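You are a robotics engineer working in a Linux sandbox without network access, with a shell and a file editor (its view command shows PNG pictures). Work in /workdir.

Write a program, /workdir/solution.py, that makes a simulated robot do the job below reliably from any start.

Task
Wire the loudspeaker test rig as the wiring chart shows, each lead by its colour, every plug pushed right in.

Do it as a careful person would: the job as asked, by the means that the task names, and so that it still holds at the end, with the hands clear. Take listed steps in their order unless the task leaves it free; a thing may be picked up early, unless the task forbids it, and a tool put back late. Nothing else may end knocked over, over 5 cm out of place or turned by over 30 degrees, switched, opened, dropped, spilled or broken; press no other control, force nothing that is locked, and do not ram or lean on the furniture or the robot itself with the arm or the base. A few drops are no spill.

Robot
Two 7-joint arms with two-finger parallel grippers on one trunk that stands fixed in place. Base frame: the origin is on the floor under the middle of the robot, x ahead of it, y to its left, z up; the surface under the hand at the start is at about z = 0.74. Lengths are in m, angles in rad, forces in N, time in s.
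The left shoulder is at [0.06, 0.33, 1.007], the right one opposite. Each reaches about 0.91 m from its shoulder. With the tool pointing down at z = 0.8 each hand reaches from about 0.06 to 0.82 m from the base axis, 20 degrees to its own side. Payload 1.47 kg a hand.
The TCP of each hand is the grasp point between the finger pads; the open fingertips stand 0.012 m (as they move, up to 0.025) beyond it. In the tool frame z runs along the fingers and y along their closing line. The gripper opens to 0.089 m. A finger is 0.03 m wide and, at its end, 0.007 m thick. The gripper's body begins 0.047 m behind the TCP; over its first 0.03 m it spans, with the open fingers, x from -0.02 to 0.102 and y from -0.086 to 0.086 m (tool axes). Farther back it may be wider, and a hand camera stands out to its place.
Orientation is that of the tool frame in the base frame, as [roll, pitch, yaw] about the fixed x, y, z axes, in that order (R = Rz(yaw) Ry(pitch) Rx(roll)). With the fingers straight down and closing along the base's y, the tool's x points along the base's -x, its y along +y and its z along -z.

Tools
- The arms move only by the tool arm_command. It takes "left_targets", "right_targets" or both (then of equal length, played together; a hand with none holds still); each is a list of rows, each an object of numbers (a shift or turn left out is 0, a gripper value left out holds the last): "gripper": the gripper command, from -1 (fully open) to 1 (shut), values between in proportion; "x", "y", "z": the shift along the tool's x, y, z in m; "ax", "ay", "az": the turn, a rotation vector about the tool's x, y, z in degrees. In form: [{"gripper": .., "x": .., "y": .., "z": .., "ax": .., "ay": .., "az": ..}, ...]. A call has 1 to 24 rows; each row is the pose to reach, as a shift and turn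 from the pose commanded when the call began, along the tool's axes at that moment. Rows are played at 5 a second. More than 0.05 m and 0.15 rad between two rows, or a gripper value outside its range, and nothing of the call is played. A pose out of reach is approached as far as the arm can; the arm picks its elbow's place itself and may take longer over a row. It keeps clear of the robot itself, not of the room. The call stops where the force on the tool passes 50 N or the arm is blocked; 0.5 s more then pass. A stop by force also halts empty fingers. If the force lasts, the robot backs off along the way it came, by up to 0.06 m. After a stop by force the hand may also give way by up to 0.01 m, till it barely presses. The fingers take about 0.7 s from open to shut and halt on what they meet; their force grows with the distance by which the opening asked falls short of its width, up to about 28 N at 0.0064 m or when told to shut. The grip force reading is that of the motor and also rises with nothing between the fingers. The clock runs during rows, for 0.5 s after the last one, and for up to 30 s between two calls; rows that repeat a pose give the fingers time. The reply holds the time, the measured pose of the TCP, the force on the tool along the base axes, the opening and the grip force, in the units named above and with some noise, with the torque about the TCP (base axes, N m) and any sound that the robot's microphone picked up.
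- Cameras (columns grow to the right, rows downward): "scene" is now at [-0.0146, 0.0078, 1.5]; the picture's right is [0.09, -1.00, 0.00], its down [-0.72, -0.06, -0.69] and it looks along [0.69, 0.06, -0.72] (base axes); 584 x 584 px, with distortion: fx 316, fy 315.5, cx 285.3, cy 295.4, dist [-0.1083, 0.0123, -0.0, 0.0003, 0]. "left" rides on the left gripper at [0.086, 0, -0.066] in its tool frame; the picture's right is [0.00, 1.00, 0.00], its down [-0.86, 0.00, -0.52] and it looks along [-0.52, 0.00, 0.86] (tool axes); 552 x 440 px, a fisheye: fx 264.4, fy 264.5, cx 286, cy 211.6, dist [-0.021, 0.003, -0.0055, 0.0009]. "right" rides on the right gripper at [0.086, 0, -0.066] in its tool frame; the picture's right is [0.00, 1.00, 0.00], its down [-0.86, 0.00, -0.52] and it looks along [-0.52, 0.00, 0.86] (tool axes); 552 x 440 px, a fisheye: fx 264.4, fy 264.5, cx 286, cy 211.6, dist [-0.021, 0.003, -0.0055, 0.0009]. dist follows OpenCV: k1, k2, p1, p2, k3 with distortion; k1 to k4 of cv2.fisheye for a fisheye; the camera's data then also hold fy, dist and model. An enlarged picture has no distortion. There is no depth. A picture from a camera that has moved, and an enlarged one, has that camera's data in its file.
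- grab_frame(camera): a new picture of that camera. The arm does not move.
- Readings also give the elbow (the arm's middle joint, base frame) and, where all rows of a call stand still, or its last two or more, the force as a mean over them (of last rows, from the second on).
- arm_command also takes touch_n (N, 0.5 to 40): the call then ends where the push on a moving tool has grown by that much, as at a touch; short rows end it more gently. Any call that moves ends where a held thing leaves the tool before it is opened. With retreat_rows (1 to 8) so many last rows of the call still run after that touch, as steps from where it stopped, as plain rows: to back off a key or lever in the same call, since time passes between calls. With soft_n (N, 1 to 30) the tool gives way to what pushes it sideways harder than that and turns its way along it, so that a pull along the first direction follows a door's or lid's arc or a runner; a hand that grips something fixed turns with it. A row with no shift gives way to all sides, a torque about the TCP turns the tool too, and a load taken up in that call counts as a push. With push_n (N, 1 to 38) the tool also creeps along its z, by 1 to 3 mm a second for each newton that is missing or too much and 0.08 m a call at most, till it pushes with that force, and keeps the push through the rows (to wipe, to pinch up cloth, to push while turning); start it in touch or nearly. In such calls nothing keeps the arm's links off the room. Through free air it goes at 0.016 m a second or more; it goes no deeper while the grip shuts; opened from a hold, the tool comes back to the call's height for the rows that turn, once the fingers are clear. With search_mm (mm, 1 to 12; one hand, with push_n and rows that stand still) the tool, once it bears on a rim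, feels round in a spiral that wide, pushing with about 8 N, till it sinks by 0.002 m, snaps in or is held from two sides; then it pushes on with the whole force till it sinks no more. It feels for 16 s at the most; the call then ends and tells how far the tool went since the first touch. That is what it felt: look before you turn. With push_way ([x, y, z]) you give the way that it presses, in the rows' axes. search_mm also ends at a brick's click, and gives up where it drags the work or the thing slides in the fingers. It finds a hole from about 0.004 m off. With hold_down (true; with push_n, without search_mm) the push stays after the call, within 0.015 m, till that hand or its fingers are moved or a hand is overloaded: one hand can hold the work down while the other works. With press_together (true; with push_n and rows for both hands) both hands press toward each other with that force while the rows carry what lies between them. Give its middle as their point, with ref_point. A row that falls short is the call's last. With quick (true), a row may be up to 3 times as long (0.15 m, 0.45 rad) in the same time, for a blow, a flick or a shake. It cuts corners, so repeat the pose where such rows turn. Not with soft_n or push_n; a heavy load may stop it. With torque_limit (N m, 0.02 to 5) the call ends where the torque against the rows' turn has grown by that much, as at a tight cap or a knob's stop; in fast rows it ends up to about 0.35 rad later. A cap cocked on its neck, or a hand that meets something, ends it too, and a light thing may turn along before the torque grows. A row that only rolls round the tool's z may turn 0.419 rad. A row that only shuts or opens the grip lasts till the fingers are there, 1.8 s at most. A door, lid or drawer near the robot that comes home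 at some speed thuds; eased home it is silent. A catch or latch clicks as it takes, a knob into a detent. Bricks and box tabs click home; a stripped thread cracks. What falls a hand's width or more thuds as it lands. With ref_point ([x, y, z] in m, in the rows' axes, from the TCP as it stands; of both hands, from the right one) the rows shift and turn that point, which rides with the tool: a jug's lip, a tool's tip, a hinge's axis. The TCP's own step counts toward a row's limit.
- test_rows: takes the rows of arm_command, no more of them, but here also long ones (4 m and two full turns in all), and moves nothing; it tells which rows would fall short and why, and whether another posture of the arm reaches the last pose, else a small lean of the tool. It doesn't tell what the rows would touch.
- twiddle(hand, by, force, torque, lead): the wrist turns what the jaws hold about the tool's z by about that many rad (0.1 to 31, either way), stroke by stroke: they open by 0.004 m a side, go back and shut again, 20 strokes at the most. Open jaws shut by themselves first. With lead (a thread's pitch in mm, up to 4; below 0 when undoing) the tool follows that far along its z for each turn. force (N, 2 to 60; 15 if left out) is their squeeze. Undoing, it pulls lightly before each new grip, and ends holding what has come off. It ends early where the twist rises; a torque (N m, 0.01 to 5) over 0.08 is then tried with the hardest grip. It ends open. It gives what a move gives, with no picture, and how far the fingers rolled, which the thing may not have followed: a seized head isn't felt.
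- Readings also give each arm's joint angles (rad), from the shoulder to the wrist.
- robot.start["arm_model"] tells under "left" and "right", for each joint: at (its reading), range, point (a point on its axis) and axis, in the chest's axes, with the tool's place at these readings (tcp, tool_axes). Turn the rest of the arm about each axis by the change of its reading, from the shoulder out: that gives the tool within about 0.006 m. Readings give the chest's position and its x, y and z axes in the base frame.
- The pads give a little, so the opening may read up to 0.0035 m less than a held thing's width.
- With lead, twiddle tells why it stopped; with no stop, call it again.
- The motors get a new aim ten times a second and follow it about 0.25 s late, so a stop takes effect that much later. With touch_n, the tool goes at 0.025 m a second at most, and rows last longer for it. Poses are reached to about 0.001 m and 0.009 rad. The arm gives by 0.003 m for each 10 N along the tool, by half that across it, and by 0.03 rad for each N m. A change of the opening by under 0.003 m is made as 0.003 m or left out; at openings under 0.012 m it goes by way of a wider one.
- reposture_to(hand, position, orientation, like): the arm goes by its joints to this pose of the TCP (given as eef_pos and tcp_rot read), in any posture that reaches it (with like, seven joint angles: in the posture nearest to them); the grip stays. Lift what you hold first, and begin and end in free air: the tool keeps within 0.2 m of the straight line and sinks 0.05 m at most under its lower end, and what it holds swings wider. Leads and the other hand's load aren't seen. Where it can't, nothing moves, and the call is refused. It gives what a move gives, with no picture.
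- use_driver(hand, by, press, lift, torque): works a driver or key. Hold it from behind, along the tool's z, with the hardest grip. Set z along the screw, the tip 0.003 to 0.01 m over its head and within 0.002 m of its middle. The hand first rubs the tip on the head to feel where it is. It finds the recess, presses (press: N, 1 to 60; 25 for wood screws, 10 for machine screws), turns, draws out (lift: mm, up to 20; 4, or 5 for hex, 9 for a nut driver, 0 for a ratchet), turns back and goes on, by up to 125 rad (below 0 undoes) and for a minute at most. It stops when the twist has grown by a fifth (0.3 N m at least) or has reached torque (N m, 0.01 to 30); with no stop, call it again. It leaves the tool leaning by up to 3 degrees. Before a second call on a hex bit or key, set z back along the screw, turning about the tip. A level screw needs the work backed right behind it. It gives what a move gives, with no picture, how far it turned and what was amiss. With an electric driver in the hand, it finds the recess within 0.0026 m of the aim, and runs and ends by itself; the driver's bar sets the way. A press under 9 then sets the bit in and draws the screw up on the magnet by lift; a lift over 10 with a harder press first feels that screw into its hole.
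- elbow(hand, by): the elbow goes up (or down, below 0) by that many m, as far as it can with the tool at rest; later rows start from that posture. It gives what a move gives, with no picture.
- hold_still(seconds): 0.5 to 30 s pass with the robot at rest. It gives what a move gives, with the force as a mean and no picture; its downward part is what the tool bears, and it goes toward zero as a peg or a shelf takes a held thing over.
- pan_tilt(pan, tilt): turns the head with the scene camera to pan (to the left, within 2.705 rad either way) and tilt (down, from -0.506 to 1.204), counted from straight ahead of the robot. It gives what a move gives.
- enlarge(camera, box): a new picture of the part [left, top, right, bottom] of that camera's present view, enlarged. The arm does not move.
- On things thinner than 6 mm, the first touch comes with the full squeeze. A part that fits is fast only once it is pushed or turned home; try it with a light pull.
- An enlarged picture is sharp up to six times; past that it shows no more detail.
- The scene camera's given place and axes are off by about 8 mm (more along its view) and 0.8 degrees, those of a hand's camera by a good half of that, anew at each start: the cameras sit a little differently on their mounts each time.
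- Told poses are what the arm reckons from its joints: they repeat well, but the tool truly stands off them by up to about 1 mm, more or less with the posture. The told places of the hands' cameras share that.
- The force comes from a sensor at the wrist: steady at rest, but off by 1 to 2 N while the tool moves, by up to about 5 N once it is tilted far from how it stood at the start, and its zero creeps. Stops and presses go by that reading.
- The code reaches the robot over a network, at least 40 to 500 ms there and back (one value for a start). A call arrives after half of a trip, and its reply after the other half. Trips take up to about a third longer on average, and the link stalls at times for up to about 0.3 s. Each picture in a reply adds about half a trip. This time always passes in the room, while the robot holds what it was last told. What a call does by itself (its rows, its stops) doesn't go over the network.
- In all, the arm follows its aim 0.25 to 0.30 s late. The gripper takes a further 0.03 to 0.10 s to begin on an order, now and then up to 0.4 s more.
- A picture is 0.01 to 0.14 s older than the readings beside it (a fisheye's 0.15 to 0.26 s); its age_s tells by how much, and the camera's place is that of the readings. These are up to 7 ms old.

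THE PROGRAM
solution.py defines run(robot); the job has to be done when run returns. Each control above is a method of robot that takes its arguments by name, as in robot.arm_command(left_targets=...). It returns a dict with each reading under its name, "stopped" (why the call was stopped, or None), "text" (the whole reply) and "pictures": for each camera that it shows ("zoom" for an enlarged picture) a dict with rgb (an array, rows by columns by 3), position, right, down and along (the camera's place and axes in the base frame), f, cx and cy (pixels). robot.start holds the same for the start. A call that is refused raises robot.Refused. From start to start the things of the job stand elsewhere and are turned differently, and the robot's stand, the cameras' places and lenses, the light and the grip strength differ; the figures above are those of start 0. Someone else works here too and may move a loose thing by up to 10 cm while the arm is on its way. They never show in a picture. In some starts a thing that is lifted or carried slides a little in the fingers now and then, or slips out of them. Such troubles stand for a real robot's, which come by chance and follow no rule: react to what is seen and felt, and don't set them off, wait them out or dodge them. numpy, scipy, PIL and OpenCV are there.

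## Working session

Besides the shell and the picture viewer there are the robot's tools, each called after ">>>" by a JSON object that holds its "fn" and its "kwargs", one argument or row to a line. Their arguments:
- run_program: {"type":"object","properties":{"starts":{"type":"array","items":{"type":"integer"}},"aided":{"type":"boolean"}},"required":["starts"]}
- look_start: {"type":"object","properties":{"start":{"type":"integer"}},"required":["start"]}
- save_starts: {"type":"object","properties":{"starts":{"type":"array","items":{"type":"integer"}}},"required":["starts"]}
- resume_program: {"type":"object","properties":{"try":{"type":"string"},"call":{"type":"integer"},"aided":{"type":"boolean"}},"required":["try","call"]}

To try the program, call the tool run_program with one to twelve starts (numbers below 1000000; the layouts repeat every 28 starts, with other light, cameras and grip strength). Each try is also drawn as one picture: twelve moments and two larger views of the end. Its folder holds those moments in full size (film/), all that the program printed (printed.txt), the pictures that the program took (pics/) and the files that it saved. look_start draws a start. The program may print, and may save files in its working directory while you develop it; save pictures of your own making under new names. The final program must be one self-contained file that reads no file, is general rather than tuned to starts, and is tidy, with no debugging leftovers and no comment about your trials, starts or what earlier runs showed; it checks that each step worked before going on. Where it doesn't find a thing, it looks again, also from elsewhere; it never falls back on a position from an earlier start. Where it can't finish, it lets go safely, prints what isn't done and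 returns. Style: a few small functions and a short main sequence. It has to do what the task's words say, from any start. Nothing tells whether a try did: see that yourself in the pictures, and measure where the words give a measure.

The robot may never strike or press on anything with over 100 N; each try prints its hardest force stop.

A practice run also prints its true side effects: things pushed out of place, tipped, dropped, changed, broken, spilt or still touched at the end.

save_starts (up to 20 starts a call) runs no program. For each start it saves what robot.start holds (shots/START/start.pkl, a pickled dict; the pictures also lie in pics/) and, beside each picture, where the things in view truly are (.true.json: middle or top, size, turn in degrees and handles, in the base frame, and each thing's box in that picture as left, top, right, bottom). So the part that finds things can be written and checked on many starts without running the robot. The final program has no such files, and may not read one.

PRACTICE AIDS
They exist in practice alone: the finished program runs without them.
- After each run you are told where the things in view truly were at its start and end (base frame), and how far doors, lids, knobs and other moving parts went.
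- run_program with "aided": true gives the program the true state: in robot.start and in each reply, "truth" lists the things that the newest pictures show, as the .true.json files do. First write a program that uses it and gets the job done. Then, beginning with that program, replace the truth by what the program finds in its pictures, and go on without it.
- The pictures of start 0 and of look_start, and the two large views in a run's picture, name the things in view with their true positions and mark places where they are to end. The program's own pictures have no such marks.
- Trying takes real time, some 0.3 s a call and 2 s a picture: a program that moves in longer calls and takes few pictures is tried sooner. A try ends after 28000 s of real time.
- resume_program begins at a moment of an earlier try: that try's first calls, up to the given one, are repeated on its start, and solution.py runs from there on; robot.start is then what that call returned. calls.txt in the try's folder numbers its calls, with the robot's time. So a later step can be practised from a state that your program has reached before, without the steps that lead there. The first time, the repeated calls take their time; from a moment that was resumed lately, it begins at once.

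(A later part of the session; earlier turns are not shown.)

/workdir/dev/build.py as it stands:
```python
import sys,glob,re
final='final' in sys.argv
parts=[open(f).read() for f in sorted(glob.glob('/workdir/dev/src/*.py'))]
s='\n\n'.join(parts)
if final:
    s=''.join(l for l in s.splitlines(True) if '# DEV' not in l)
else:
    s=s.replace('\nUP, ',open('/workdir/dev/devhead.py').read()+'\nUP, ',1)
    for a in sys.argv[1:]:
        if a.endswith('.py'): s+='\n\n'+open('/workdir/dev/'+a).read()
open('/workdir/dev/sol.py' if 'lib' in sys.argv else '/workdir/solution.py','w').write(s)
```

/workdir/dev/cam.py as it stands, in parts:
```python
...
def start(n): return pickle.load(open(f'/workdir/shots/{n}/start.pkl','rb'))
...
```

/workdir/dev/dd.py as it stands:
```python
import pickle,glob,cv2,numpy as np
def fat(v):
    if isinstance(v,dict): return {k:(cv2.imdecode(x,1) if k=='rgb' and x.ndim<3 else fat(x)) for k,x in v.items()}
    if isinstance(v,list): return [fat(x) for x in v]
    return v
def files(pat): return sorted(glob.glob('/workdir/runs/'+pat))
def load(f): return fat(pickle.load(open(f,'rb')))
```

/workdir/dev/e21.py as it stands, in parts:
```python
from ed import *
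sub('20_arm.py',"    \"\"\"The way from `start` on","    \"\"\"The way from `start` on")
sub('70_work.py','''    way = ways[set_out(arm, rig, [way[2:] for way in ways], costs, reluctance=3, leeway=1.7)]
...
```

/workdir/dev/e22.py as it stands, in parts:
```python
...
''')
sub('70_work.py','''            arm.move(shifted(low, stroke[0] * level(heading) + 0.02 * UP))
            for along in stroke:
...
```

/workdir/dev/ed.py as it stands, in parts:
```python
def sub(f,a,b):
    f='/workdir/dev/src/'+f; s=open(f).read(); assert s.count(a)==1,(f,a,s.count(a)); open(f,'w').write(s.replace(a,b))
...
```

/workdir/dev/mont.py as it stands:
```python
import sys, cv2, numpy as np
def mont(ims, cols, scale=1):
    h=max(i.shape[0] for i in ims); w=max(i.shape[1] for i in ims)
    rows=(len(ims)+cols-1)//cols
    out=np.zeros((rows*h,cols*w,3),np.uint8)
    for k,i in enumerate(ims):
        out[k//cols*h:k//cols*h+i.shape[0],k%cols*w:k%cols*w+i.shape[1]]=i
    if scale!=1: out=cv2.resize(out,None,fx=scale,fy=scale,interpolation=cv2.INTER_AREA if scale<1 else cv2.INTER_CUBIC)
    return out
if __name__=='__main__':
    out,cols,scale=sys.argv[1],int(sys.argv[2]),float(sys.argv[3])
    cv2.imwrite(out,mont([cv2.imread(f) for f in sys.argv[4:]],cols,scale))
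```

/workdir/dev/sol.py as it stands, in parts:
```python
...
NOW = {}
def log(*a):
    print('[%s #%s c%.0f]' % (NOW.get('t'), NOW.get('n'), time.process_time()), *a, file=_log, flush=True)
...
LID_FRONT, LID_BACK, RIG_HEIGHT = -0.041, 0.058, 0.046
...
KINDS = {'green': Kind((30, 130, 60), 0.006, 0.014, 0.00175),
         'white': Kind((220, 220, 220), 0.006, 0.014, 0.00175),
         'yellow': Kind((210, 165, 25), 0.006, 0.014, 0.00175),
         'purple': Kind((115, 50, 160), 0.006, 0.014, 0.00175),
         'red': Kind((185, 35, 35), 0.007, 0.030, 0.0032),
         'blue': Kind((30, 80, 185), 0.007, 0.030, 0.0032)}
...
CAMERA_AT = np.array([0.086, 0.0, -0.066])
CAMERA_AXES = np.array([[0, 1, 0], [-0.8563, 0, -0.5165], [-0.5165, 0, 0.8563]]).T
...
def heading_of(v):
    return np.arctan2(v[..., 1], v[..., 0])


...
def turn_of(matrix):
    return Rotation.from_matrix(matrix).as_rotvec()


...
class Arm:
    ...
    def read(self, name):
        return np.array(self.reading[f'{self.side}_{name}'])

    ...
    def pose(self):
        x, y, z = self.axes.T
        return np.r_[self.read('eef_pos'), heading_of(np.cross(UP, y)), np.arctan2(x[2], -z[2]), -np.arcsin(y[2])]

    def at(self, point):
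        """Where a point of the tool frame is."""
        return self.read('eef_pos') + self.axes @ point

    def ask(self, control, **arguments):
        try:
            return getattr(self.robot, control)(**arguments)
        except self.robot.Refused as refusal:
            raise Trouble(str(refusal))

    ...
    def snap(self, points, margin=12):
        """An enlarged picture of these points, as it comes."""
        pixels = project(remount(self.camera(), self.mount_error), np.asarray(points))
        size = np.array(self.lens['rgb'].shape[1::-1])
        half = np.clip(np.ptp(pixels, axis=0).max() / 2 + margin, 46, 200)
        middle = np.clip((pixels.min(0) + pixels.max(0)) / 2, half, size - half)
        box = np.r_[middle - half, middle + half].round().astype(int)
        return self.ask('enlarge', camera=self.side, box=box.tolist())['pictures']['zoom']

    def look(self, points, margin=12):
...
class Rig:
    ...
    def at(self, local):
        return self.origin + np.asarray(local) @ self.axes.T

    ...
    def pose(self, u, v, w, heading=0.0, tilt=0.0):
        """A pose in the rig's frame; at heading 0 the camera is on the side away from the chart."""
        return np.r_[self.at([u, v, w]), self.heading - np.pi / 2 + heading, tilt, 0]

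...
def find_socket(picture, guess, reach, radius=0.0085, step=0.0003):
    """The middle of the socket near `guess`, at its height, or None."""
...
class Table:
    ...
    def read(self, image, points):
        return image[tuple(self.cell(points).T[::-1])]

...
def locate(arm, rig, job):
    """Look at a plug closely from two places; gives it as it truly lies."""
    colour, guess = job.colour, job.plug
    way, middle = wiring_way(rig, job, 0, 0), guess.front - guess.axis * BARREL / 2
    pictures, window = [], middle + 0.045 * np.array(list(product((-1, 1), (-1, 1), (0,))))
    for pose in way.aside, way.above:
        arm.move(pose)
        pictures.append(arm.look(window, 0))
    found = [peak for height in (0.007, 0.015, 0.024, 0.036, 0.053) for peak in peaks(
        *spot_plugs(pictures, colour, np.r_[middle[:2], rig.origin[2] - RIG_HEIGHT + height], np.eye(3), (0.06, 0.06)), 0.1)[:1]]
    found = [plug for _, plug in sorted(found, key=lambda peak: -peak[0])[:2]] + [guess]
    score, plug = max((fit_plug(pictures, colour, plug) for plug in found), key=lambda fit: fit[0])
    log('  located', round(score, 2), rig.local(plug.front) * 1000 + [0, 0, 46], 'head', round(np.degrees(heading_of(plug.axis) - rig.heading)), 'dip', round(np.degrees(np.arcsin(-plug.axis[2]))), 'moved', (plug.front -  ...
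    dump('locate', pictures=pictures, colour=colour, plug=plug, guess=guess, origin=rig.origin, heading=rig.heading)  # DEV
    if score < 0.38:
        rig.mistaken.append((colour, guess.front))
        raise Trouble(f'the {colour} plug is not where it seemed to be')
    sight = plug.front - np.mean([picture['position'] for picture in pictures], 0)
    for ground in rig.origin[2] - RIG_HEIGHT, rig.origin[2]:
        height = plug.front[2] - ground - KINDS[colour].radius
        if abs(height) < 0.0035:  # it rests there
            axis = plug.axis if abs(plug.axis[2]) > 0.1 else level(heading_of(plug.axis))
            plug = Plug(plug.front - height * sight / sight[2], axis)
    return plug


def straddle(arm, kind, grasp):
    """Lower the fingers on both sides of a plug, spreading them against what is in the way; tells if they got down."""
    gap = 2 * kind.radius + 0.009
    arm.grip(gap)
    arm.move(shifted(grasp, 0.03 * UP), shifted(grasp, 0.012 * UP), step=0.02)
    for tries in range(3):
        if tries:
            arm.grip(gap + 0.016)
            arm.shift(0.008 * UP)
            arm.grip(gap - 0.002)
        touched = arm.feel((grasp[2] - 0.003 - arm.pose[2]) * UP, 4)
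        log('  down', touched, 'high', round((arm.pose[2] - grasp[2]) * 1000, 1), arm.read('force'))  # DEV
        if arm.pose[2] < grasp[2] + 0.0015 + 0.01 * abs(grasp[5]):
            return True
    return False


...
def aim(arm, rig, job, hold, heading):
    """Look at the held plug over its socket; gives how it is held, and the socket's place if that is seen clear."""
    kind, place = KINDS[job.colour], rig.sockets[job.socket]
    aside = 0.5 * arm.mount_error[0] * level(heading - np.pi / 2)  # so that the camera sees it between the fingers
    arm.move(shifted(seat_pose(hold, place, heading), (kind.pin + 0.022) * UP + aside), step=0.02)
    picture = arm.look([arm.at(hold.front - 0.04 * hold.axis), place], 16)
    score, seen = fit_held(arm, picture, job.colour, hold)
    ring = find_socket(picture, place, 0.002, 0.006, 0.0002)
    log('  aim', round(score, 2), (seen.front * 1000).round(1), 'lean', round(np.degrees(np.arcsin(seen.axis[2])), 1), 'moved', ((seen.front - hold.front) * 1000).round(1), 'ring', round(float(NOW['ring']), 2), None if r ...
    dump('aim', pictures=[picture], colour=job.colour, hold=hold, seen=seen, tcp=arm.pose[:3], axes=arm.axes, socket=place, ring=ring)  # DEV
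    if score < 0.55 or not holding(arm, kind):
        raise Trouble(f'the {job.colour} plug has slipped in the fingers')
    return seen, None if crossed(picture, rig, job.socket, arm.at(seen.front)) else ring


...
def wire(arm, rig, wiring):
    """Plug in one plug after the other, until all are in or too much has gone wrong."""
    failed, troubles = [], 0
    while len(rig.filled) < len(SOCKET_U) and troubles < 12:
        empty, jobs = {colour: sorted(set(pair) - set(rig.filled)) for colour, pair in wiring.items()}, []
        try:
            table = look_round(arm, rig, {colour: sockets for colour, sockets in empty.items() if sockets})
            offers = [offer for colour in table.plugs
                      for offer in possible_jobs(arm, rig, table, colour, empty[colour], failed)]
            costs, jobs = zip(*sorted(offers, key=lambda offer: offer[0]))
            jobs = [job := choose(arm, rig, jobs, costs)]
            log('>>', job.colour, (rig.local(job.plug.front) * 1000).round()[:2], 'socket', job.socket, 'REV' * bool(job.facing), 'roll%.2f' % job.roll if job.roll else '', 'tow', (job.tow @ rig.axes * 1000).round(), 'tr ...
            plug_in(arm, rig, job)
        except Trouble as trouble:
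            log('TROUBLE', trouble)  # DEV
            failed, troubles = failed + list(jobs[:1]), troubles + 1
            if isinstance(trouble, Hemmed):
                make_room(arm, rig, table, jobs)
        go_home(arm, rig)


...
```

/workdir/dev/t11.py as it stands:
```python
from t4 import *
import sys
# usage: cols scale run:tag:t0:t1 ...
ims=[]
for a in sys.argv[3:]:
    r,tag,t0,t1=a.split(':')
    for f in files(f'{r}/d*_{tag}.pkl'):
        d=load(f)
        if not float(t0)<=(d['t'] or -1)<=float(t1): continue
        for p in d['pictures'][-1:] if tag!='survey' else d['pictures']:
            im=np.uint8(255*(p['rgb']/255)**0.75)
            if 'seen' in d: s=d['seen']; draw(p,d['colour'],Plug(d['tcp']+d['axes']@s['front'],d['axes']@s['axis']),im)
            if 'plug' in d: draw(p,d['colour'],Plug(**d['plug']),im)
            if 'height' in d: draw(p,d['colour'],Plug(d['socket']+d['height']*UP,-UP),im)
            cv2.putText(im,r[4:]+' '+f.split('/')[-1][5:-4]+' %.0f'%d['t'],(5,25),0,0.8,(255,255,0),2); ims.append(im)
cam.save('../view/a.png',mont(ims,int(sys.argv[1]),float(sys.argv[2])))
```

View /workdir/view/a.png

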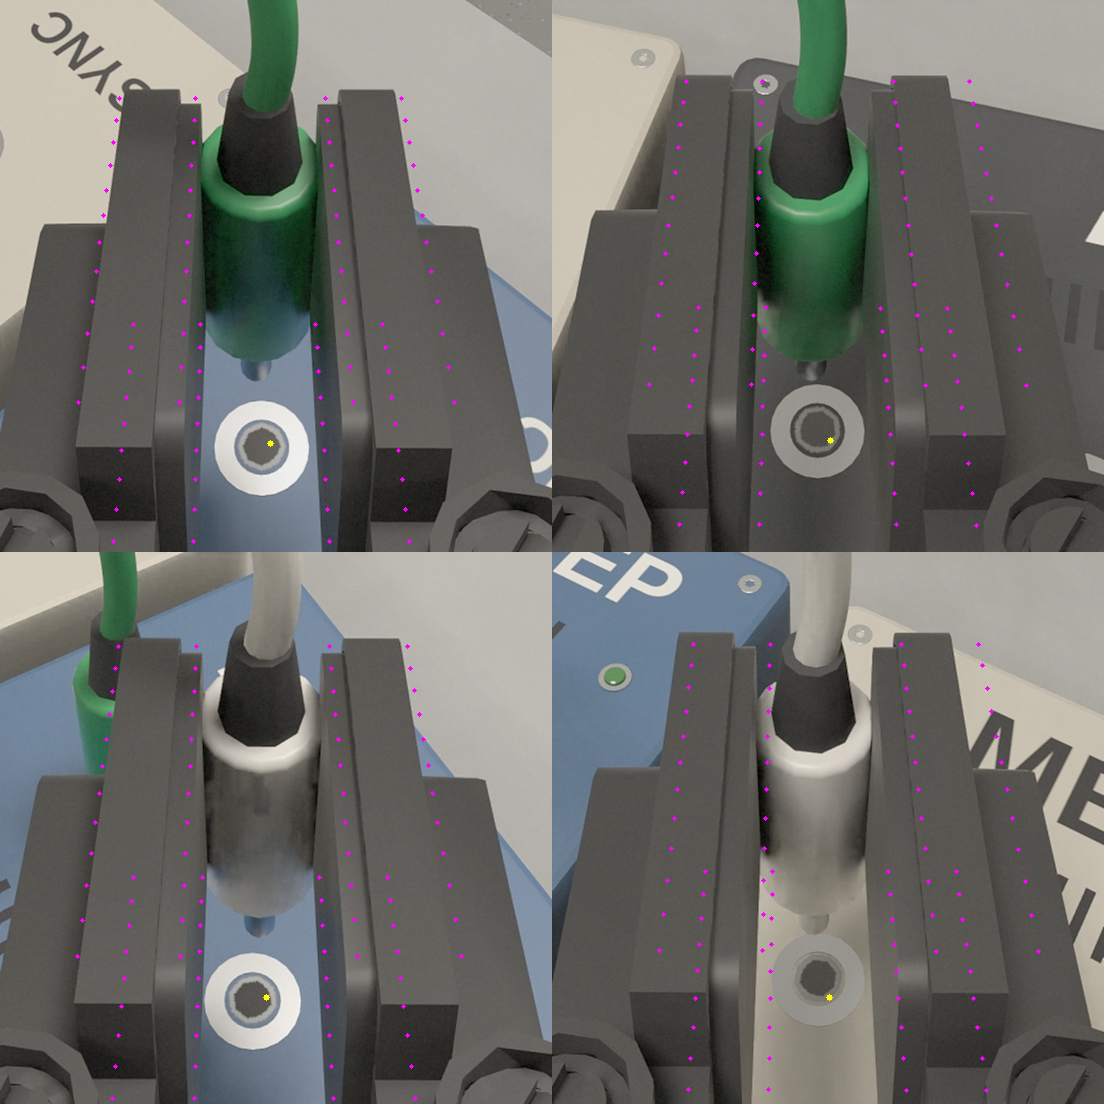

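```bash
cd /workdir/dev; cat > t43.py <<'E'
from t4 import *
import sys,glob
for r in sorted(sum([glob.glob('../runs/'+a) for a in sys.argv[1:]],[])):
    print(r); last=None
    for f in sorted(glob.glob(r+'/d*_aim.pkl')):
        d=load(f); p=d['pictures'][-1]
        if last is not None and np.linalg.norm(last-d['socket'])<0.001: continue
        last=d['socket']
        C=np.array([p['right'],p['down'],p['along']]).T
        print('  %4.0f'%d['t'],d['colour'][:3],'h%4.0f'%np.degrees(heading_of(d['axes'][:,2])),d['socket'][:2].round(2),'cam',((p['position']-d['tcp'])@d['axes']*1000).round(1),(turn_of(d['axes'].T@C@CAMERA_AXES.T)*1000).round(1),'held y %.1f'%(d['seen']['front'][1]*1000),'ring',None if d['ring'] is None else ((d['ring']-d['socket'])*1000).round(1)[:2])
E
python3 t43.py 075_start224 075_start242 075_start243 075_start250
```

```text
../runs/075_start224
    84 gre h -90 [ 0.39 -0.08] cam [ 87.5  -1.7 -66.4] [0.5 5.8 0.4] held y -0.1 ring [1.2 0.4]
   150 gre h  60 [ 0.53 -0.22] cam [ 87.4  -3.1 -66.7] [ 1.7  5.8 -1.9] held y -1.2 ring None
   426 whi h -75 [ 0.36 -0.06] cam [ 87.4  -1.7 -66.6] [-0.1  6.3  0.6] held y -0.0 ring [1.7 0.8]
   489 whi h  75 [ 0.43 -0.13] cam [ 87.6  -3.8 -66.3] [-0.2  6.1 -2. ] held y -1.7 ring None
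  1223 red h  46 [ 0.6  -0.29] cam [ 87.6  -3.5 -67.1] [ 0.6  5.4 -1.7] held y -1.7 ring None
  1372 red h  45 [ 0.69 -0.39] cam [ 87.3  -3.5 -66.8] [-0.2  5.8 -1.5] held y -1.4 ring [-1.2  1. ]
  1440 yel h-105 [ 0.46 -0.15] cam [ 87.4  -1.4 -66.1] [1.3 5.8 0.2] held y 0.1 ring [0.5 0.2]
  1500 yel h -90 [ 0.64 -0.34] cam [ 87.4  -1.1 -66.4] [1.2 5.3 0.4] held y 0.3 ring [-0.3 -0.9]
  1558 blu h-105 [ 0.57 -0.27] cam [ 87.6  -1.6 -65.9] [-0.5  5.1  0.5] held y 0.1 ring [-0.4 -0.6]
  1624 blu h  45 [ 0.67 -0.36] cam [ 87.3  -3.3 -67. ] [ 1.4  5.2 -2.2] held y -1.7 ring [-1.4  1.6]
  1695 pur h-105 [ 0.48 -0.18] cam [ 87.4  -1.3 -66.4] [-0.6  5.7  0.9] held y 0.3 ring [ 0.4 -0.1]
  1966 pur h-105 [ 0.55 -0.25] cam [ 86.9  -1.7 -66.2] [1.4 6.6 0.7] held y -0.3 ring [ 0.3 -0.4]
../runs/075_start242
    85 gre h-120 [ 0.28 -0.18] cam [ 95.  -2. -68.] [-0.1 -1.8 -2.4] held y -0.7 ring [-0.   0.1]
   162 gre h  60 [ 0.42 -0.32] cam [ 95.5  -0.6 -65.6] [ 2.  -2.7 -0.5] held y 0.4 ring [-0.6 -0.9]
   230 whi h-120 [ 0.26 -0.16] cam [ 95.2  -1.7 -68. ] [ 1.9 -0.2 -3. ] held y -0.4 ring [-0.6 -0.3]
   306 whi h  75 [ 0.33 -0.23] cam [ 95.8  -0.3 -65.7] [ 0.7 -3.5 -0.1] held y 0.8 ring [-0.4 -1.3]
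   382 red h-120 [ 0.49 -0.4 ] cam [ 94.9  -1.8 -68. ] [ 0.1 -0.9 -2.3] held y -0.5 ring [-0.   0.2]
   453 red h-105 [ 0.59 -0.49] cam [ 94.9  -1.9 -67.9] [-0.9 -1.3 -2.5] held y -0.7 ring [0.2 0.4]
   522 yel h-120 [ 0.35 -0.25] cam [ 94.7  -1.9 -67.6] [-0.7 -1.2 -2.6] held y -0.5 ring [-0.1 -0.1]
   577 yel h-120 [ 0.54 -0.44] cam [ 94.9  -1.8 -67.7] [-1.3 -1.8 -2.7] held y -0.6 ring [-0.1  0. ]
   638 blu h-120 [ 0.47 -0.37] cam [ 95.3  -1.6 -67.6] [-0.4 -2.3 -2.7] held y -0.2 ring [0.2 0.1]
   703 blu h-120 [ 0.56 -0.47] cam [ 94.7  -1.7 -67.7] [ 0.9 -1.7 -3.8] held y -0.5 ring [0.3 0.5]
   768 pur h-120 [ 0.38 -0.28] cam [ 95.3  -1.2 -67.8] [ 1.4 -0.9 -3. ] held y 0.1 ring [-0.3  0.1]
   825 pur h-120 [ 0.45 -0.35] cam [ 94.9  -1.5 -67.9] [-0.6 -0.6 -2.6] held y -0.0 ring [-0.4  0.2]
../runs/075_start243
    97 gre h-105 [0.38 0.07] cam [ 84.8  -3.1 -68.7] [4.7 6.4 8.2] held y -0.5 ring [ 0.2 -0.1]
   175 gre h -90 [0.58 0.07] cam [ 84.8  -2.9 -69. ] [5.2 6.6 7.3] held y -0.4 ring [-0.1 -0.1]
   250 whi h-105 [0.35 0.07] cam [ 84.6  -3.3 -69.1] [4.9 8.1 7.5] held y -0.8 ring [0.5 0.1]
   317 whi h-105 [0.45 0.07] cam [ 84.5  -2.8 -68.7] [6.7 6.8 8.1] held y -0.5 ring [-0.1  0.1]
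   386 red h -75 [0.68 0.07] cam [ 84.9  -3.1 -69. ] [4.1 5.9 6.4] held y -0.3 ring [-0.1 -0.1]
   461 red h -75 [0.81 0.07] cam [ 84.7  -3.2 -68.7] [5.4 7.  7.1] held y -0.8 ring [ 0.2 -0.3]
   544 yel h-105 [0.48 0.07] cam [ 84.8  -3.3 -69.1] [3.9 6.4 7.9] held y -0.6 ring [ 0. -0.]
   609 yel h -75 [0.75 0.07] cam [ 84.4  -3.1 -68.7] [4.9 6.8 6.4] held y -0.6 ring [0.1 0. ]
   677 blu h -90 [0.65 0.07] cam [ 84.5  -3.1 -69.1] [5.8 6.4 7.1] held y -0.6 ring [0.  0.1]
   743 blu h -75 [0.78 0.07] cam [ 84.9  -3.  -68.8] [4.1 6.5 7. ] held y -0.2 ring [-0.  -0.2]
   816 pur h-105 [0.51 0.07] cam [ 85.   -3.1 -69. ] [5.3 6.6 7.7] held y -0.5 ring [-0.1 -0. ]
   876 pur h -90 [0.61 0.07] cam [ 84.8  -3.4 -68.8] [3.5 6.4 7.2] held y -0.7 ring [ 0.2 -0.2]
../runs/075_start250
   108 gre h-105 [0.33 0.02] cam [ 86.7   4.2 -63. ] [ 0.6 -1.8  6.8] held y -0.2 ring [ 0.2 -0. ]
   181 gre h -90 [0.53 0.02] cam [ 87.7   4.3 -63.4] [ 1.1 -2.7  6. ] held y -0.2 ring [ 0.3 -0.4]
   260 whi h-105 [0.3  0.02] cam [ 86.9   4.  -63.2] [ 2.8 -2.4  6. ] held y -0.4 ring [ 0.4 -0.1]
   330 whi h-105 [0.39 0.02] cam [ 86.8   4.5 -63.2] [ 0.5 -0.8  6.5] held y 0.4 ring [-0.  -0.1]
   403 red h -75 [0.63 0.02] cam [ 86.7   4.4 -63.2] [ 2.8 -2.7  5.2] held y -0.1 ring [ 0.2 -0.1]
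   489 red h -75 [0.76 0.02] cam [ 86.5   4.5 -63.1] [ 3.7 -1.   4.7] held y -0.1 ring [ 0.3 -0.4]
   574 yel h-105 [0.43 0.02] cam [ 86.4   4.3 -62.8] [ 1.4 -2.6  6.2] held y -0.1 ring [0.2 0.1]
   647 yel h -75 [0.69 0.02] cam [ 86.6   4.9 -62.8] [ 2.2 -3.2  4.7] held y 0.2 ring [-0.  -0.3]
   726 blu h -90 [0.6  0.02] cam [ 86.8   4.4 -62.8] [ 0.4 -2.8  6.2] held y 0.1 ring [ 0.2 -0.4]
   818 blu h -75 [0.73 0.02] cam [ 86.8   4.4 -63.1] [ 1.9 -3.1  5.7] held y -0.1 ring [ 0.2 -0.1]
   904 pur h-105 [0.46 0.02] cam [ 86.7   4.5 -63.1] [ 2.4 -0.6  5.8] held y 0.1 ring [ 0.1 -0.1]
   988 pur h -90 [0.56 0.02] cam [ 86.7   4.2 -63.5] [ 3.2 -2.1  5.8] held y -0.3 ring [0.2 0.1]
```

```bash
cd /workdir/dev; cat > t44.py <<'E'
from t4 import *
import sys,glob,re,pickle
from scipy.spatial.transform import Rotation
for k in (200,201,202,203):
    s=pickle.load(open(f'../shots/{k}/start.pkl','rb'))
    for side in('left','right'):
        A=Rotation.from_euler('xyz',s[side+'_tcp_rot']).as_matrix(); p=s['pictures'][side]
        print(k,side,((np.array(p['position'])-s[side+'_eef_pos'])@A*1000).round(1),(turn_of(A.T@np.array([p['right'],p['down'],p['along']]).T@CAMERA_AXES.T)*1000).round(1))
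out=[]
for r in sorted(sum([glob.glob('../runs/'+a) for a in sys.argv[1:]],[])):
    m=re.search(r'STATE (\S+) (\[.*?\]) (\[.*?\]) (\[.*?\]) (\S+)',open(r+'/log.txt').read())
    if not m: continue
    e=np.array(eval(m[2])); nom=CAMERA_AT+CAMERA_AXES@e[:3]; rows=[]
    for f in sorted(glob.glob(r+'/d*_aim.pkl')):
        d=pickle.load(open(f,'rb')); p=d['pictures'][-1]
        off=(p['position']-d['tcp'])@d['axes']-nom
        if d['axes'][1,2]<0: rows.append(np.r_[off,d['seen']['front'][1],d['seen']['front'][1]-off[1],d['axes']@off]*1000)
    rows=np.array(rows); print(r[8:],m[1],np.median(rows,0).round(1),rows[:,5:].std(0).round(2)); out.append(np.median(rows,0))
print(np.std(out,0))
E
python3 t44.py '075*' '067*' 
```

```text
200 left [ 85.8  -0.1 -66.4] [ 1.  -0.8  0.3]
200 right [ 85.6  -0.3 -65.4] [-0.2 -1.3  0.9]
201 left [ 86.2   0.9 -66.4] [-0.4 -0.9  0.8]
201 right [ 86.4   1.3 -65.5] [-1.4  0.5  0.8]
202 left [ 86.    0.1 -66.6] [-1.1 -0.8  0.1]
202 right [ 85.8   1.2 -65.1] [-0.7 -1.2 -1.5]
203 left [ 85.8  -0.2 -66.4] [-1.2  0.2 -1.1]
203 right [ 85.1   0.2 -65.1] [ 1.1 -0.6 -2.1]
067_start168 right [-0.7  0.4 -1.2 -0.4 -0.8 -0.2  1.4 -0.4] [0.12 0.15 0.07]
067_start170 left [ 0.5  0.3 -0.5  0.2 -0.2 -0.3  0.3  0.7] [0.25 0.17 0.15]
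067_start177 left [ 0.9  0.   0.   0.2  0.  -0.1 -0.3  0.9] [0.17 0.27 0.25]
067_start179 left [ 0.6  0.4 -0.1  0.2 -0.2 -0.4  0.   0.6] [0.12 0.13 0.18]
067_start180 left [ 0.9  0.2  0.1  0.2  0.  -0.2 -0.3  0.8] [0.19 0.27 0.18]
067_start183 left [ 0.8 -0.1  0.1 -0.2 -0.1  0.  -0.3  0.8] [0.14 0.14 0.21]
067_start186 right [-0.2  0.6  1.   0.  -0.5 -1.  -0.5 -0.4] [0.12 0.15 0.1 ]
067_start188 left [ 0.6 -0.2 -0.8  0.2  0.4  0.2  0.6  0.8] [0.12 0.13 0.2 ]
067_start189 left [ 0.9 -0.5 -0.1 -0.4  0.1  0.5 -0.1  0.8] [0.16 0.17 0.17]
067_start190 left [ 0.7  0.1 -0.1 -0.1 -0.2 -0.2 -0.1  0.7] [0.24 0.18 0.25]
067_start191 left [ 0.8  0.5 -0.1  0.5 -0.1 -0.5 -0.1  0.8] [0.17 0.22 0.16]
067_start193 left [ 0.6 -0.7 -0.5 -0.9 -0.2  0.7  0.3  0.8] [0.13 0.18 0.16]
075_start224 right [-0.4  1.  -0.1  0.1 -1.  -1.   0.2 -0.3] [0.21 0.18 0.19]
075_start226 left [ 0.5  0.  -0.8  0.3  0.2 -0.   0.7  0.6] [0.2  0.23 0.19]
075_start229 left [ 0.7 -0.3 -0.4 -0.   0.3  0.4  0.2  0.8] [0.17 0.17 0.13]
075_start242 right [-1.  -0.6 -1.2 -0.5  0.2  1.1  0.9 -0.6] [0.2  0.18 0.2 ]
075_start243 left [ 0.6 -0.4 -0.7 -0.6 -0.2  0.4  0.6  0.8] [0.22 0.13 0.2 ]
075_start244 left [ 0.6 -0.1 -0.8 -0.8 -0.5  0.2  0.7  0.8] [0.17 0.19 0.19]
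075_start245 left [ 0.7  0.5 -0.4 -0.  -0.6 -0.5  0.3  0.8] [0.12 0.2  0.11]
075_start246 left [ 0.8 -0.5 -0.  -0.8 -0.3  0.6 -0.1  0.9] [0.2  0.15 0.12]
075_start247 left [ 0.9  0.1  0.2  0.6  0.5 -0.1 -0.5  0.8] [0.17 0.28 0.23]
075_start248 left [ 0.7 -0.5 -0.5 -0.1  0.5  0.6  0.3  0.8] [0.23 0.13 0.2 ]
075_start250 left [ 0.8  0.  -0.  -0.1 -0.1 -0.  -0.2  0.9] [0.16 0.2  0.32]
075_start251 left [ 0.6 -0.3 -0.7  0.2  0.4  0.2  0.6  0.7] [0.14 0.18 0.19]
[0.5046 0.4279 0.4769 0.3889 0.3972 0.5096 0.4619 0.4553]
```

```bash
cd /workdir/dev; python3 sum.py '075_start224' | tail -16 | cut -c1-260; python3 t11.py 4 0.55 075_start224:locate:1690:1990 075_start224:survey:1700:1730 075_start224:locate:1250:1360
```

```text
#325 white [275 137] s2 REV tow [-56 0 100] L0.63 h33 d0 H210 DOWN1.2 | a0.62 l13.9 r0.72 #338 NOTE sweep | a0.66 l13.9 r0.84 #345 NOTE sweep | a0.66 l14.4 r0.84 #349 NOTE sweep | a0.65 l14.2 r0.81 #354 NOTE sweep | a0.66 l14.2 r0.69 #360 NOTE sweep | a0.67 l1
#474 white [275 140] s2 REV tow [-20 0 100] L0.71 h16 d1 H210 | a0.54 l10.0 r0.85 #487 NOTE the white plug has slipped in the fingers 0.012 #492 TROUBLE the white plug has slipped in the fingers
#499 white [277 140] s2 REV tow [-20 0 100] L0.68 h12 d-1 H210 | a0.63 l12.7 r0.76 #512 NOTE sweep | a0.69 l12.6 r0.78 #519 NOTE sweep | a0.64 l12.7 r0.78 #523 NOTE sweep | a0.67 l12.7 r0.8 #528 NOTE sweep | a0.68 l12.9 r0.79 #534 NOTE sweep | a0.66 l13.0 r0.7
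#696 red [43 179] s8 REV tow [-40 0 0]>[405 177] L0.66 h180 d0 H180 | a0.75 l10.7 r0.9 #708 NOTE sweep | a0.67 l23.6 r0.92 e1.1/8.7F SHT0.4/32.9 S-0.8/0.6 T0.0
#749 red [461 174] s11 REV roll-006 tow [-5 0 50] L0.47 h-4 d-2 H180 DOWN8.9 DOWN8.8 DOWN8.6 #765 NOTE something lay in the way beside the red plug 0.0208 #766 TROUBLE something lay in the way beside the red plug pull clear right 0.014 [-11. -11. 0.] [-
#785 red [451 162] s11 REV tow [-3 0 50] L0.6 h-11 d-2 H180 | a0.69 l11.4 r0.89 e5.5/21.4F SHT0.3/35. S0.4/0.57 T0.0
#835 yellow [21 207] s3>[348 171] L0.71 h180 d-1 H30 | a0.8 l12.4 r0.93 e2.0/13.4T SHF0.8/38. S0.8/0.79 T0.0
#876 yellow [381 185] s9 tow [-8 0 100] #877(near 1.0 dq 0.03) L0.67 h48 d-2 H45 DOWN1.7 DOWN1.4 | a0.74 l11.9 r0.89 e1.7/12.3F SHT1.0/35.5 S-0.4/0.68 T0.0
#924 blue [97 245] s7 tow [-120 0 140]>[308 255] L0.53 h183 d3 H30 | a0.85 l11.6 r0.77 e3.8/17.8F SHT0.9/34.5 S0.4/0.74 T0.0
#972 blue [303 243] s10 REV tow [0 0 100] L0.67 h119 d-1 H180 | a0.65 l13.0 r0.93 e3.8/19.3F SHT0.0/35.2 S0.0/0.66 T0.0
#1023 purple [-39 318] s4 roll003 tow [78 -16 0]>[326 224] L0.63 h174 d-1 H30 DOWN1.2 | a0.79 l12.4 r0.9 e2.5/9.6F SHT0.9/37.2 S0.6/0.76 T
#1066 purple [385 217] s6 roll012 tow [-83 0 100] L0.63 h58 d-2 H30 DOWN2.9 DOWN3.1 DOWN3.0 #1082 NOTE something lay in the way beside the purple plug 0.0184 #1083 TROUBLE something lay in the way beside the purple plug pull clear right 0.012 [-74. 32. 0.] [-0
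#1102 purple [306 255] s6 tow [-68 0 100] L0.53 h84 d-1 H30 DOWN5.3 DOWN5.4 DOWN5.3 #1118 NOTE something lay in the way beside the purple plug 0.0192 #1119 TROUBLE something lay in the way beside the purple plug pull clear right 0.012 [11. -11. 0.] [-0
#1138 purple [318 245] s6 tow [-80 0 100] L0.59 h83 d-3 H30 DOWN8.3 DOWN8.7 DOWN8.5 #1154 NOTE something lay in the way beside the purple plug 0.0192 #1155 TROUBLE something lay in the way beside the purple plug pull clear right 0.012 [11. -11. 0.] [-0
#1174 purple [328 233] s6 tow [-90 0 100] L0.53 h83 d-3 H30 DOWN8.4 DOWN8.4 DOWN8.5 #1190 NOTE something lay in the way beside the purple plug 0.0192 #1191 TROUBLE something lay in the way beside the purple plug pull clear right 0.012 [11. -11. 0.] [-0
#1210 purple [340 227] s6 tow [-98 0 100] L0.64 h82 d-1 H30 DOWN1.2 | a0.79 l11.9 r0.91 e1.6/10.3F SHT0.9/33. S-0.6/0.71 T #1250 END [0, 1, 3, 4, 5, 6, 7, 8, 9, 10, 11]
```

View /workdir/view/a.png

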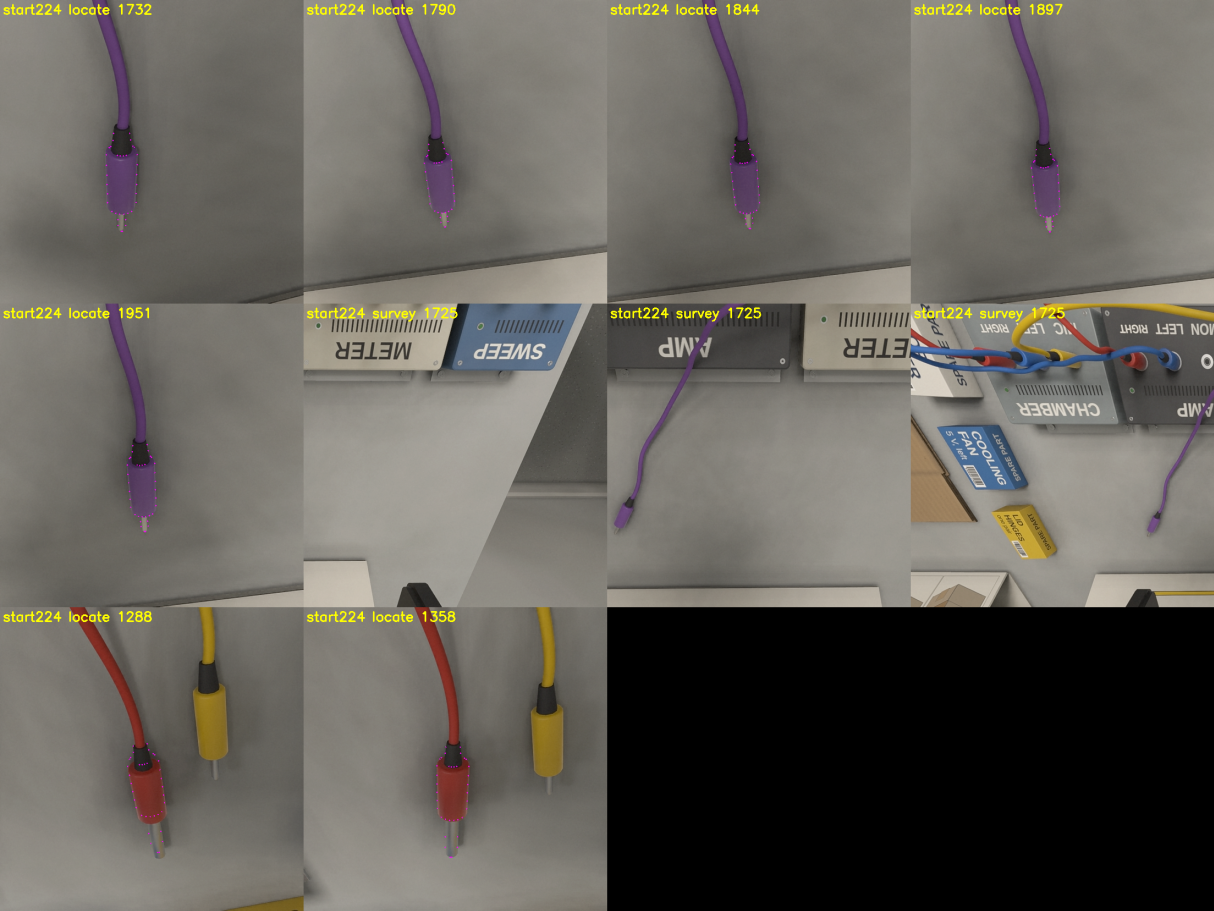

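```bash
cd /workdir/dev; grep -h "located" ../runs/075_start224/log.txt | cut -c1-150; grep -h -B3 "located" ../runs/075_start224/log.txt | tail -22 | cut -c1-200; python3 - <<'E'
import re,glob,numpy as np
for r in sorted(glob.glob('/workdir/runs/075*')+glob.glob('/workdir/runs/067*')):
    z=[]
    for l in open(r+'/log.txt'):
        if 'located' in l:
            z.append(float(l.split('[')[2].split(']')[0].split()[2]))
    print(r[-12:],np.round(sorted(z)).astype(int))
E
```

```text
[69.6 #31 c26]   located 0.63 [ 63.0139 113.9959   6.2998] head 180 dip 0 moved [ 3.5407  0.7032 -1.7002]
[133.1 #71 c38]   located 0.59 [296.6492 142.6879   6.8207] head 33 dip 1 moved [-4.3036  1.3338 -1.1793]
[253.5 #128 c53]   located 0.65 [300.5902 143.5152   4.806 ] head 36 dip 2 moved [-2.3441  0.5511 -3.194 ]
[404.5 #227 c69]   located 0.71 [ 45.9559 150.7673   4.6836] head 179 dip 1 moved [ 1.9241  0.5786 -3.3164]
[473.1 #272 c79]   located 0.67 [274.1745 137.5243   4.8926] head 32 dip 1 moved [ 1.6138 -0.5529 -3.1074]
[590.4 #329 c93]   located 0.63 [275.5168 136.8609   4.4303] head 33 dip 0 moved [ 0.6796 -0.5593 -3.5697]
[855.8 #478 c114]   located 0.71 [274.7416 141.4154   6.0107] head 16 dip 1 moved [ 1.1954  1.1863 -1.9893]
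[909.6 #503 c123]   located 0.68 [277.7939 142.0716   2.7473] head 12 dip -1 moved [ 2.4042  0.9093 -5.2527]
[1207.0 #700 c143]   located 0.66 [ 46.5545 180.4149   6.7625] head 180 dip 0 moved [ 3.5176 -1.5042 -1.2375]
[1288.5 #753 c150]   located 0.47 [461.0105 175.2803   1.073 ] head -4 dip -2 moved [ 0.9117  0.5199 -6.927 ]
[1357.5 #789 c156]   located 0.6 [449.1726 163.4078   4.6992] head -11 dip -2 moved [-0.3013  1.9067 -3.3008]
[1426.8 #839 c163]   located 0.71 [ 22.4153 209.886    5.1925] head 180 dip -1 moved [ 3.0389  1.0475 -2.8075]
[1479.0 #880 c168]   located 0.67 [380.1457 183.671    4.4144] head 48 dip -2 moved [-1.4009 -0.3392 -3.5856]
[1541.5 #928 c173]   located 0.53 [102.0419 245.3776   7.985 ] head 183 dip 3 moved [ 3.8403 -3.2886 -0.015 ]
[1605.6 #976 c177]   located 0.67 [307.0599 243.328    6.1498] head 119 dip -1 moved [ 3.2054 -2.2197 -1.8502]
[1680.1 #1027 c180]   located 0.63 [-38.0983 320.8309   3.3202] head 174 dip -1 moved [ 2.6348  1.7509 -4.6798]
[1731.8 #1070 c183]   located 0.63 [386.4605 217.8744   3.2453] head 58 dip -2 moved [ 2.063  -0.3121 -4.7547]
[1790.4 #1106 c184]   located 0.53 [307.0021 255.7403   2.2743] head 84 dip -1 moved [ 1.6128 -0.1809 -5.7257]
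[1843.7 #1142 c186]   located 0.59 [319.1311 247.5181   0.5714] head 83 dip -3 moved [ 2.9582  0.9883 -7.4286]
[1896.7 #1178 c188]   located 0.53 [330.6122 238.0438   0.2804] head 83 dip -3 moved [ 5.7895  1.734  -7.7196]
[1950.6 #1214 c190]   located 0.64 [338.6984 224.639    5.4924] head 82 dip -1 moved [-2.2078 -0.7544 -2.5076]
[1731.8 #1069 c182]    move right 3 off [-0.2 -0.5 -0. ] q [ 0.78  1.09 -0.95  1.2   0.82  1.    2.82] elbow [ 0.28 -0.17  1.12] unforeseen 0.03 near 0.1
[1731.8 #1070 c183]   located 0.63 [386.4605 217.8744   3.2453] head 58 dip -2 moved [ 2.063  -0.3121 -4.7547]
--
[1786.2 #1102 c184] >> purple [306. 255.] socket 6   tow [-68.   0. 100.] trail 
[1789.0 #1103 c184]    move right 6 off [-0.1 -0.3 -0.4] q [ 0.93  0.93 -0.86  1.29  0.84  1.04  2.53] elbow [ 0.25 -0.15  1.16] unforeseen 0.01 near 0.0
[1790.4 #1105 c184]    move right 3 off [-0.7 -0.4  0. ] q [ 0.78  1.   -0.81  1.22  0.88  1.02  2.44] elbow [ 0.28 -0.17  1.14] unforeseen 0.01 near 0.0
[1790.4 #1106 c184]   located 0.53 [307.0021 255.7403   2.2743] head 84 dip -1 moved [ 1.6128 -0.1809 -5.7257]
--
[1839.7 #1138 c186] >> purple [318. 245.] socket 6   tow [-80.  -0. 100.] trail 
[1842.4 #1139 c186]    move right 6 off [ 0.4 -0.7 -0.8] q [ 0.87  0.88 -0.78  1.32  0.76  1.    2.54] elbow [ 0.25 -0.16  1.17] unforeseen 0.01 near 0.0
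[1843.7 #1141 c186]    move right 3 off [-0.1  0.5  0.8] q [ 0.74  0.95 -0.73  1.25  0.79  0.98  2.44] elbow [ 0.28 -0.18  1.14] unforeseen 0.01 near 0.0
[1843.7 #1142 c186]   located 0.59 [319.1311 247.5181   0.5714] head 83 dip -3 moved [ 2.9582  0.9883 -7.4286]
--
[1892.5 #1174 c187] >> purple [328. 233.] socket 6   tow [-90.  -0. 100.] trail 
[1895.3 #1175 c187]    move right 6 off [-0.3  1.2 -0.3] q [ 0.81  0.81 -0.67  1.38  0.66  0.94  2.54] elbow [ 0.25 -0.18  1.18] unforeseen 0.02 near 0.0
[1896.7 #1177 c187]    move right 3 off [ 0.9 -0.5  0.4] q [ 0.67  0.91 -0.64  1.28  0.7   0.94  2.46] elbow [ 0.28 -0.2   1.15] unforeseen 0.01 near 0.0
[1896.7 #1178 c188]   located 0.53 [330.6122 238.0438   0.2804] head 83 dip -3 moved [ 5.7895  1.734  -7.7196]
--
[1946.4 #1210 c189] >> purple [340. 227.] socket 6   tow [-98.   0. 100.] trail 
[1949.2 #1211 c189]    move right 6 off [-0.4 -0.3 -0.4] q [ 0.76  0.79 -0.63  1.38  0.62  0.93  2.54] elbow [ 0.25 -0.19  1.18] unforeseen 0.02 near 0.0
[1950.6 #1213 c189]    move right 3 off [0.4 0.3 1.1] q [ 0.62  0.89 -0.59  1.29  0.66  0.92  2.45] elbow [ 0.28 -0.21  1.16] unforeseen 0.01 near 0.0
[1950.6 #1214 c190]   located 0.64 [338.6984 224.639    5.4924] head 82 dip -1 moved [-2.2078 -0.7544 -2.5076]
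067_start168 [4 5 5 5 6 6 6 6 6 6 7 7]
067_start170 [3 4 4 5 6 6 6 6 6 7 8 8]
067_start177 [3 4 5 5 6 6 6 6 6 6 7 7]
067_start179 [6 6 6 6 6 7 7 7 7 7 7 8]
067_start180 [5 5 5 6 6 6 6 6 6 7 7 7]
067_start183 [6 6 6 6 6 6 7 7 7 7 7 9]
067_start186 [4 5 5 5 5 5 6 6 7 7 7 8]
067_start188 [4 6 6 6 6 6 6 6 7 7 7 8]
067_start189 [4 5 5 5 5 5 6 6 6 6 6 7]
067_start190 [2 3 5 5 5 6 6 6 6 6 7 8 8]
067_start191 [3 5 5 6 6 6 6 6 6 6 7 7]
067_start193 [5 6 6 6 6 7 7 7 8 8 9 9]
075_start224 [0 1 1 2 3 3 3 4 4 5 5 5 5 5 5 6 6 6 7 7 8]
075_start226 [5 5 6 6 6 6 6 6 7 7 8 9]
075_start229 [5 6 6 6 7 7 7 7 7 7 7 8]
075_start242 [4 4 5 6 6 6 7 7 7 7 7 8]
075_start243 [5 5 5 6 6 6 6 6 6 6 7 8]
075_start244 [-1  3  3  5  5  5  5  5  5  5  6  6  7]
075_start245 [5 5 6 6 6 6 6 6 7 7 7 8]
075_start246 [5 5 5 5 6 6 6 6 7 7 7 7]
075_start247 [5 5 5 6 6 6 6 6 6 7 7 7]
075_start248 [4 5 5 5 5 6 6 6 6 6 7 7]
075_start250 [5 5 5 5 5 6 6 6 6 6 7 7]
075_start251 [5 6 6 6 6 6 6 7 7 7 8 8]
```

```bash
cd /workdir/dev; cat ed.py; python3 - <<'E'
from ed import *
sub('20_arm','''        """An enlarged picture of these points, as it comes."""
''','''        """An enlarged picture of these points, taken at rest, with its camera placed by the tool's pose."""
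        self.reading = self.ask('hold_still', seconds=0.5)
''')
sub('20_arm','''        return self.ask('enlarge', camera=self.side, box=box.tolist())['pictures']['zoom']
''','''        picture = self.ask('enlarge', camera=self.side, box=box.tolist())['pictures']['zoom']
        return dict(picture, position=self.at(CAMERA_AT))
''')
sub('70_work','ring = find_socket(picture, place, 0.002, 0.006, 0.0002)','ring = find_socket(picture, place, 0.0035, 0.006, 0.0002)')
sub('70_work','''    for ground in rig.origin[2] - RIG_HEIGHT, rig.origin[2]:
        height = plug.front[2] - ground - KINDS[colour].radius
        if abs(height) < 0.0035:  # it rests there
''','''    for ground, least in (rig.origin[2] - RIG_HEIGHT, -np.inf), (rig.origin[2], -0.0035):
        height = plug.front[2] - ground - KINDS[colour].radius
        if least < height < 0.0035:  # it rests there
''')
sub('70_work','grasp[2] + 0.0015 + 0.01','grasp[2] + 0.002 + 0.01')
sub('70_work','''            costs, jobs = zip(*sorted(offers, key=lambda offer: offer[0]))
''','''            begun = [(cost, job) for cost, job in offers if len(empty[job.colour]) == 1
                     and sum(other.colour == job.colour for other in failed) < 3]
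            costs, jobs = zip(*sorted(begun or offers, key=lambda offer: offer[0]))
''')
E
python3 build.py lib; cat > t45.py <<'E'
from t4 import *
import sys,glob
n=0; ims=[]
for r in sorted(sum([glob.glob('../runs/'+a) for a in sys.argv[1:]],[])):
    for f in sorted(glob.glob(r+'/d*_aim.pkl')):
        d=load(f); p=d['pictures'][-1]; n+=1
        a=find_socket(p,d['socket'],0.002,0.006,0.0002); sa=NOW['ring']; b=find_socket(p,d['socket'],0.0035,0.006,0.0002)
        if (a is None)!=(b is None) or a is not None and np.linalg.norm(a-b)>0.0003:
            print(r[8:],d['t'],d['colour'],'%.2f %.2f'%(sa,NOW['ring']),*[None if x is None else ((x-d['socket'])*1000).round(1)[:2] for x in(a,b)])
print(n)
E
python3 t45.py '075*' '067*' '058*' | awk '!/224/ || NR%8==0'
```

```text
def sub(f,a,b):
    f='/workdir/dev/src/'+f; s=open(f).read(); assert s.count(a)==1,(f,a,s.count(a)); open(f,'w').write(s.replace(a,b))
def fn(f,name,new):
    """replace a top-level def"""
    import re
    f='/workdir/dev/src/'+f; s=open(f).read()
    m=re.search(r'^(def|class) '+name+r'\b.*?(?=^\n\n(?:def|class) |\Z)',s,re.S|re.M); assert m,name
    open(f,'w').write(s[:m.start()]+new.strip('\n')+'\n'+s[m.end():])
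067_start168 725.3 blue 0.91 0.91 None [-1.9  0.2]
067_start193 661.0 purple 0.54 0.57 None [ 0.3 -0.1]
075_start224 199.2 green 0.85 0.91 None [-0.7  2. ]
075_start224 328.7 green 0.85 0.91 None [-0.5  2. ]
075_start224 607.9 white 0.72 0.94 None [-0.8  2.7]
075_start224 692.1 white 0.79 0.93 None [-0.6  2.5]
075_start224 769.4 white 0.67 0.94 None [-0.7  2.9]
075_start224 948.4 white 0.78 0.93 None [-0.9  2.6]
075_start224 1027.1 white 0.68 0.92 None [-0.9  2.8]
075_start224 1105.9 white 0.78 0.94 None [-0.5  2.5]
516Traceback (most recent call last):
  File "<stdin>", line 2, in <module>
  File "/workdir/dev/ed.py", line 2, in sub
    f='/workdir/dev/src/'+f; s=open(f).read(); assert s.count(a)==1,(f,a,s.count(a)); open(f,'w').write(s.replace(a,b))
                               ~~~~^^^
FileNotFoundError: [Errno 2] No such file or directory: '/workdir/dev/src/20_arm'
```

```bash
cd /workdir/dev; python3 - <<'E'
from ed import *
sub('20_arm.py','''        """An enlarged picture of these points, as it comes."""
''','''        """An enlarged picture of these points, taken at rest, with its camera placed by the tool's pose."""
        self.reading = self.ask('hold_still', seconds=0.5)
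''')
sub('20_arm.py','''        return self.ask('enlarge', camera=self.side, box=box.tolist())['pictures']['zoom']
''','''        picture = self.ask('enlarge', camera=self.side, box=box.tolist())['pictures']['zoom']
        return dict(picture, position=self.at(CAMERA_AT))
''')
sub('70_work.py','ring = find_socket(picture, place, 0.002, 0.006, 0.0002)','ring = find_socket(picture, place, 0.0035, 0.006, 0.0002)')
sub('70_work.py','''    for ground in rig.origin[2] - RIG_HEIGHT, rig.origin[2]:
        height = plug.front[2] - ground - KINDS[colour].radius
        if abs(height) < 0.0035:  # it rests there
''','''    for ground, least in (rig.origin[2] - RIG_HEIGHT, -np.inf), (rig.origin[2], -0.0035):
        height = plug.front[2] - ground - KINDS[colour].radius
        if least < height < 0.0035:  # it rests there
''')
sub('70_work.py','grasp[2] + 0.0015 + 0.01','grasp[2] + 0.002 + 0.01')
sub('70_work.py','''            costs, jobs = zip(*sorted(offers, key=lambda offer: offer[0]))
''','''            begun = [(cost, job) for cost, job in offers if len(empty[job.colour]) == 1
                     and sum(other.colour == job.colour for other in failed) < 3]
            costs, jobs = zip(*sorted(begun or offers, key=lambda offer: offer[0]))
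''')
E
python3 build.py; python3 build.py lib
```

```text
(no output)
```

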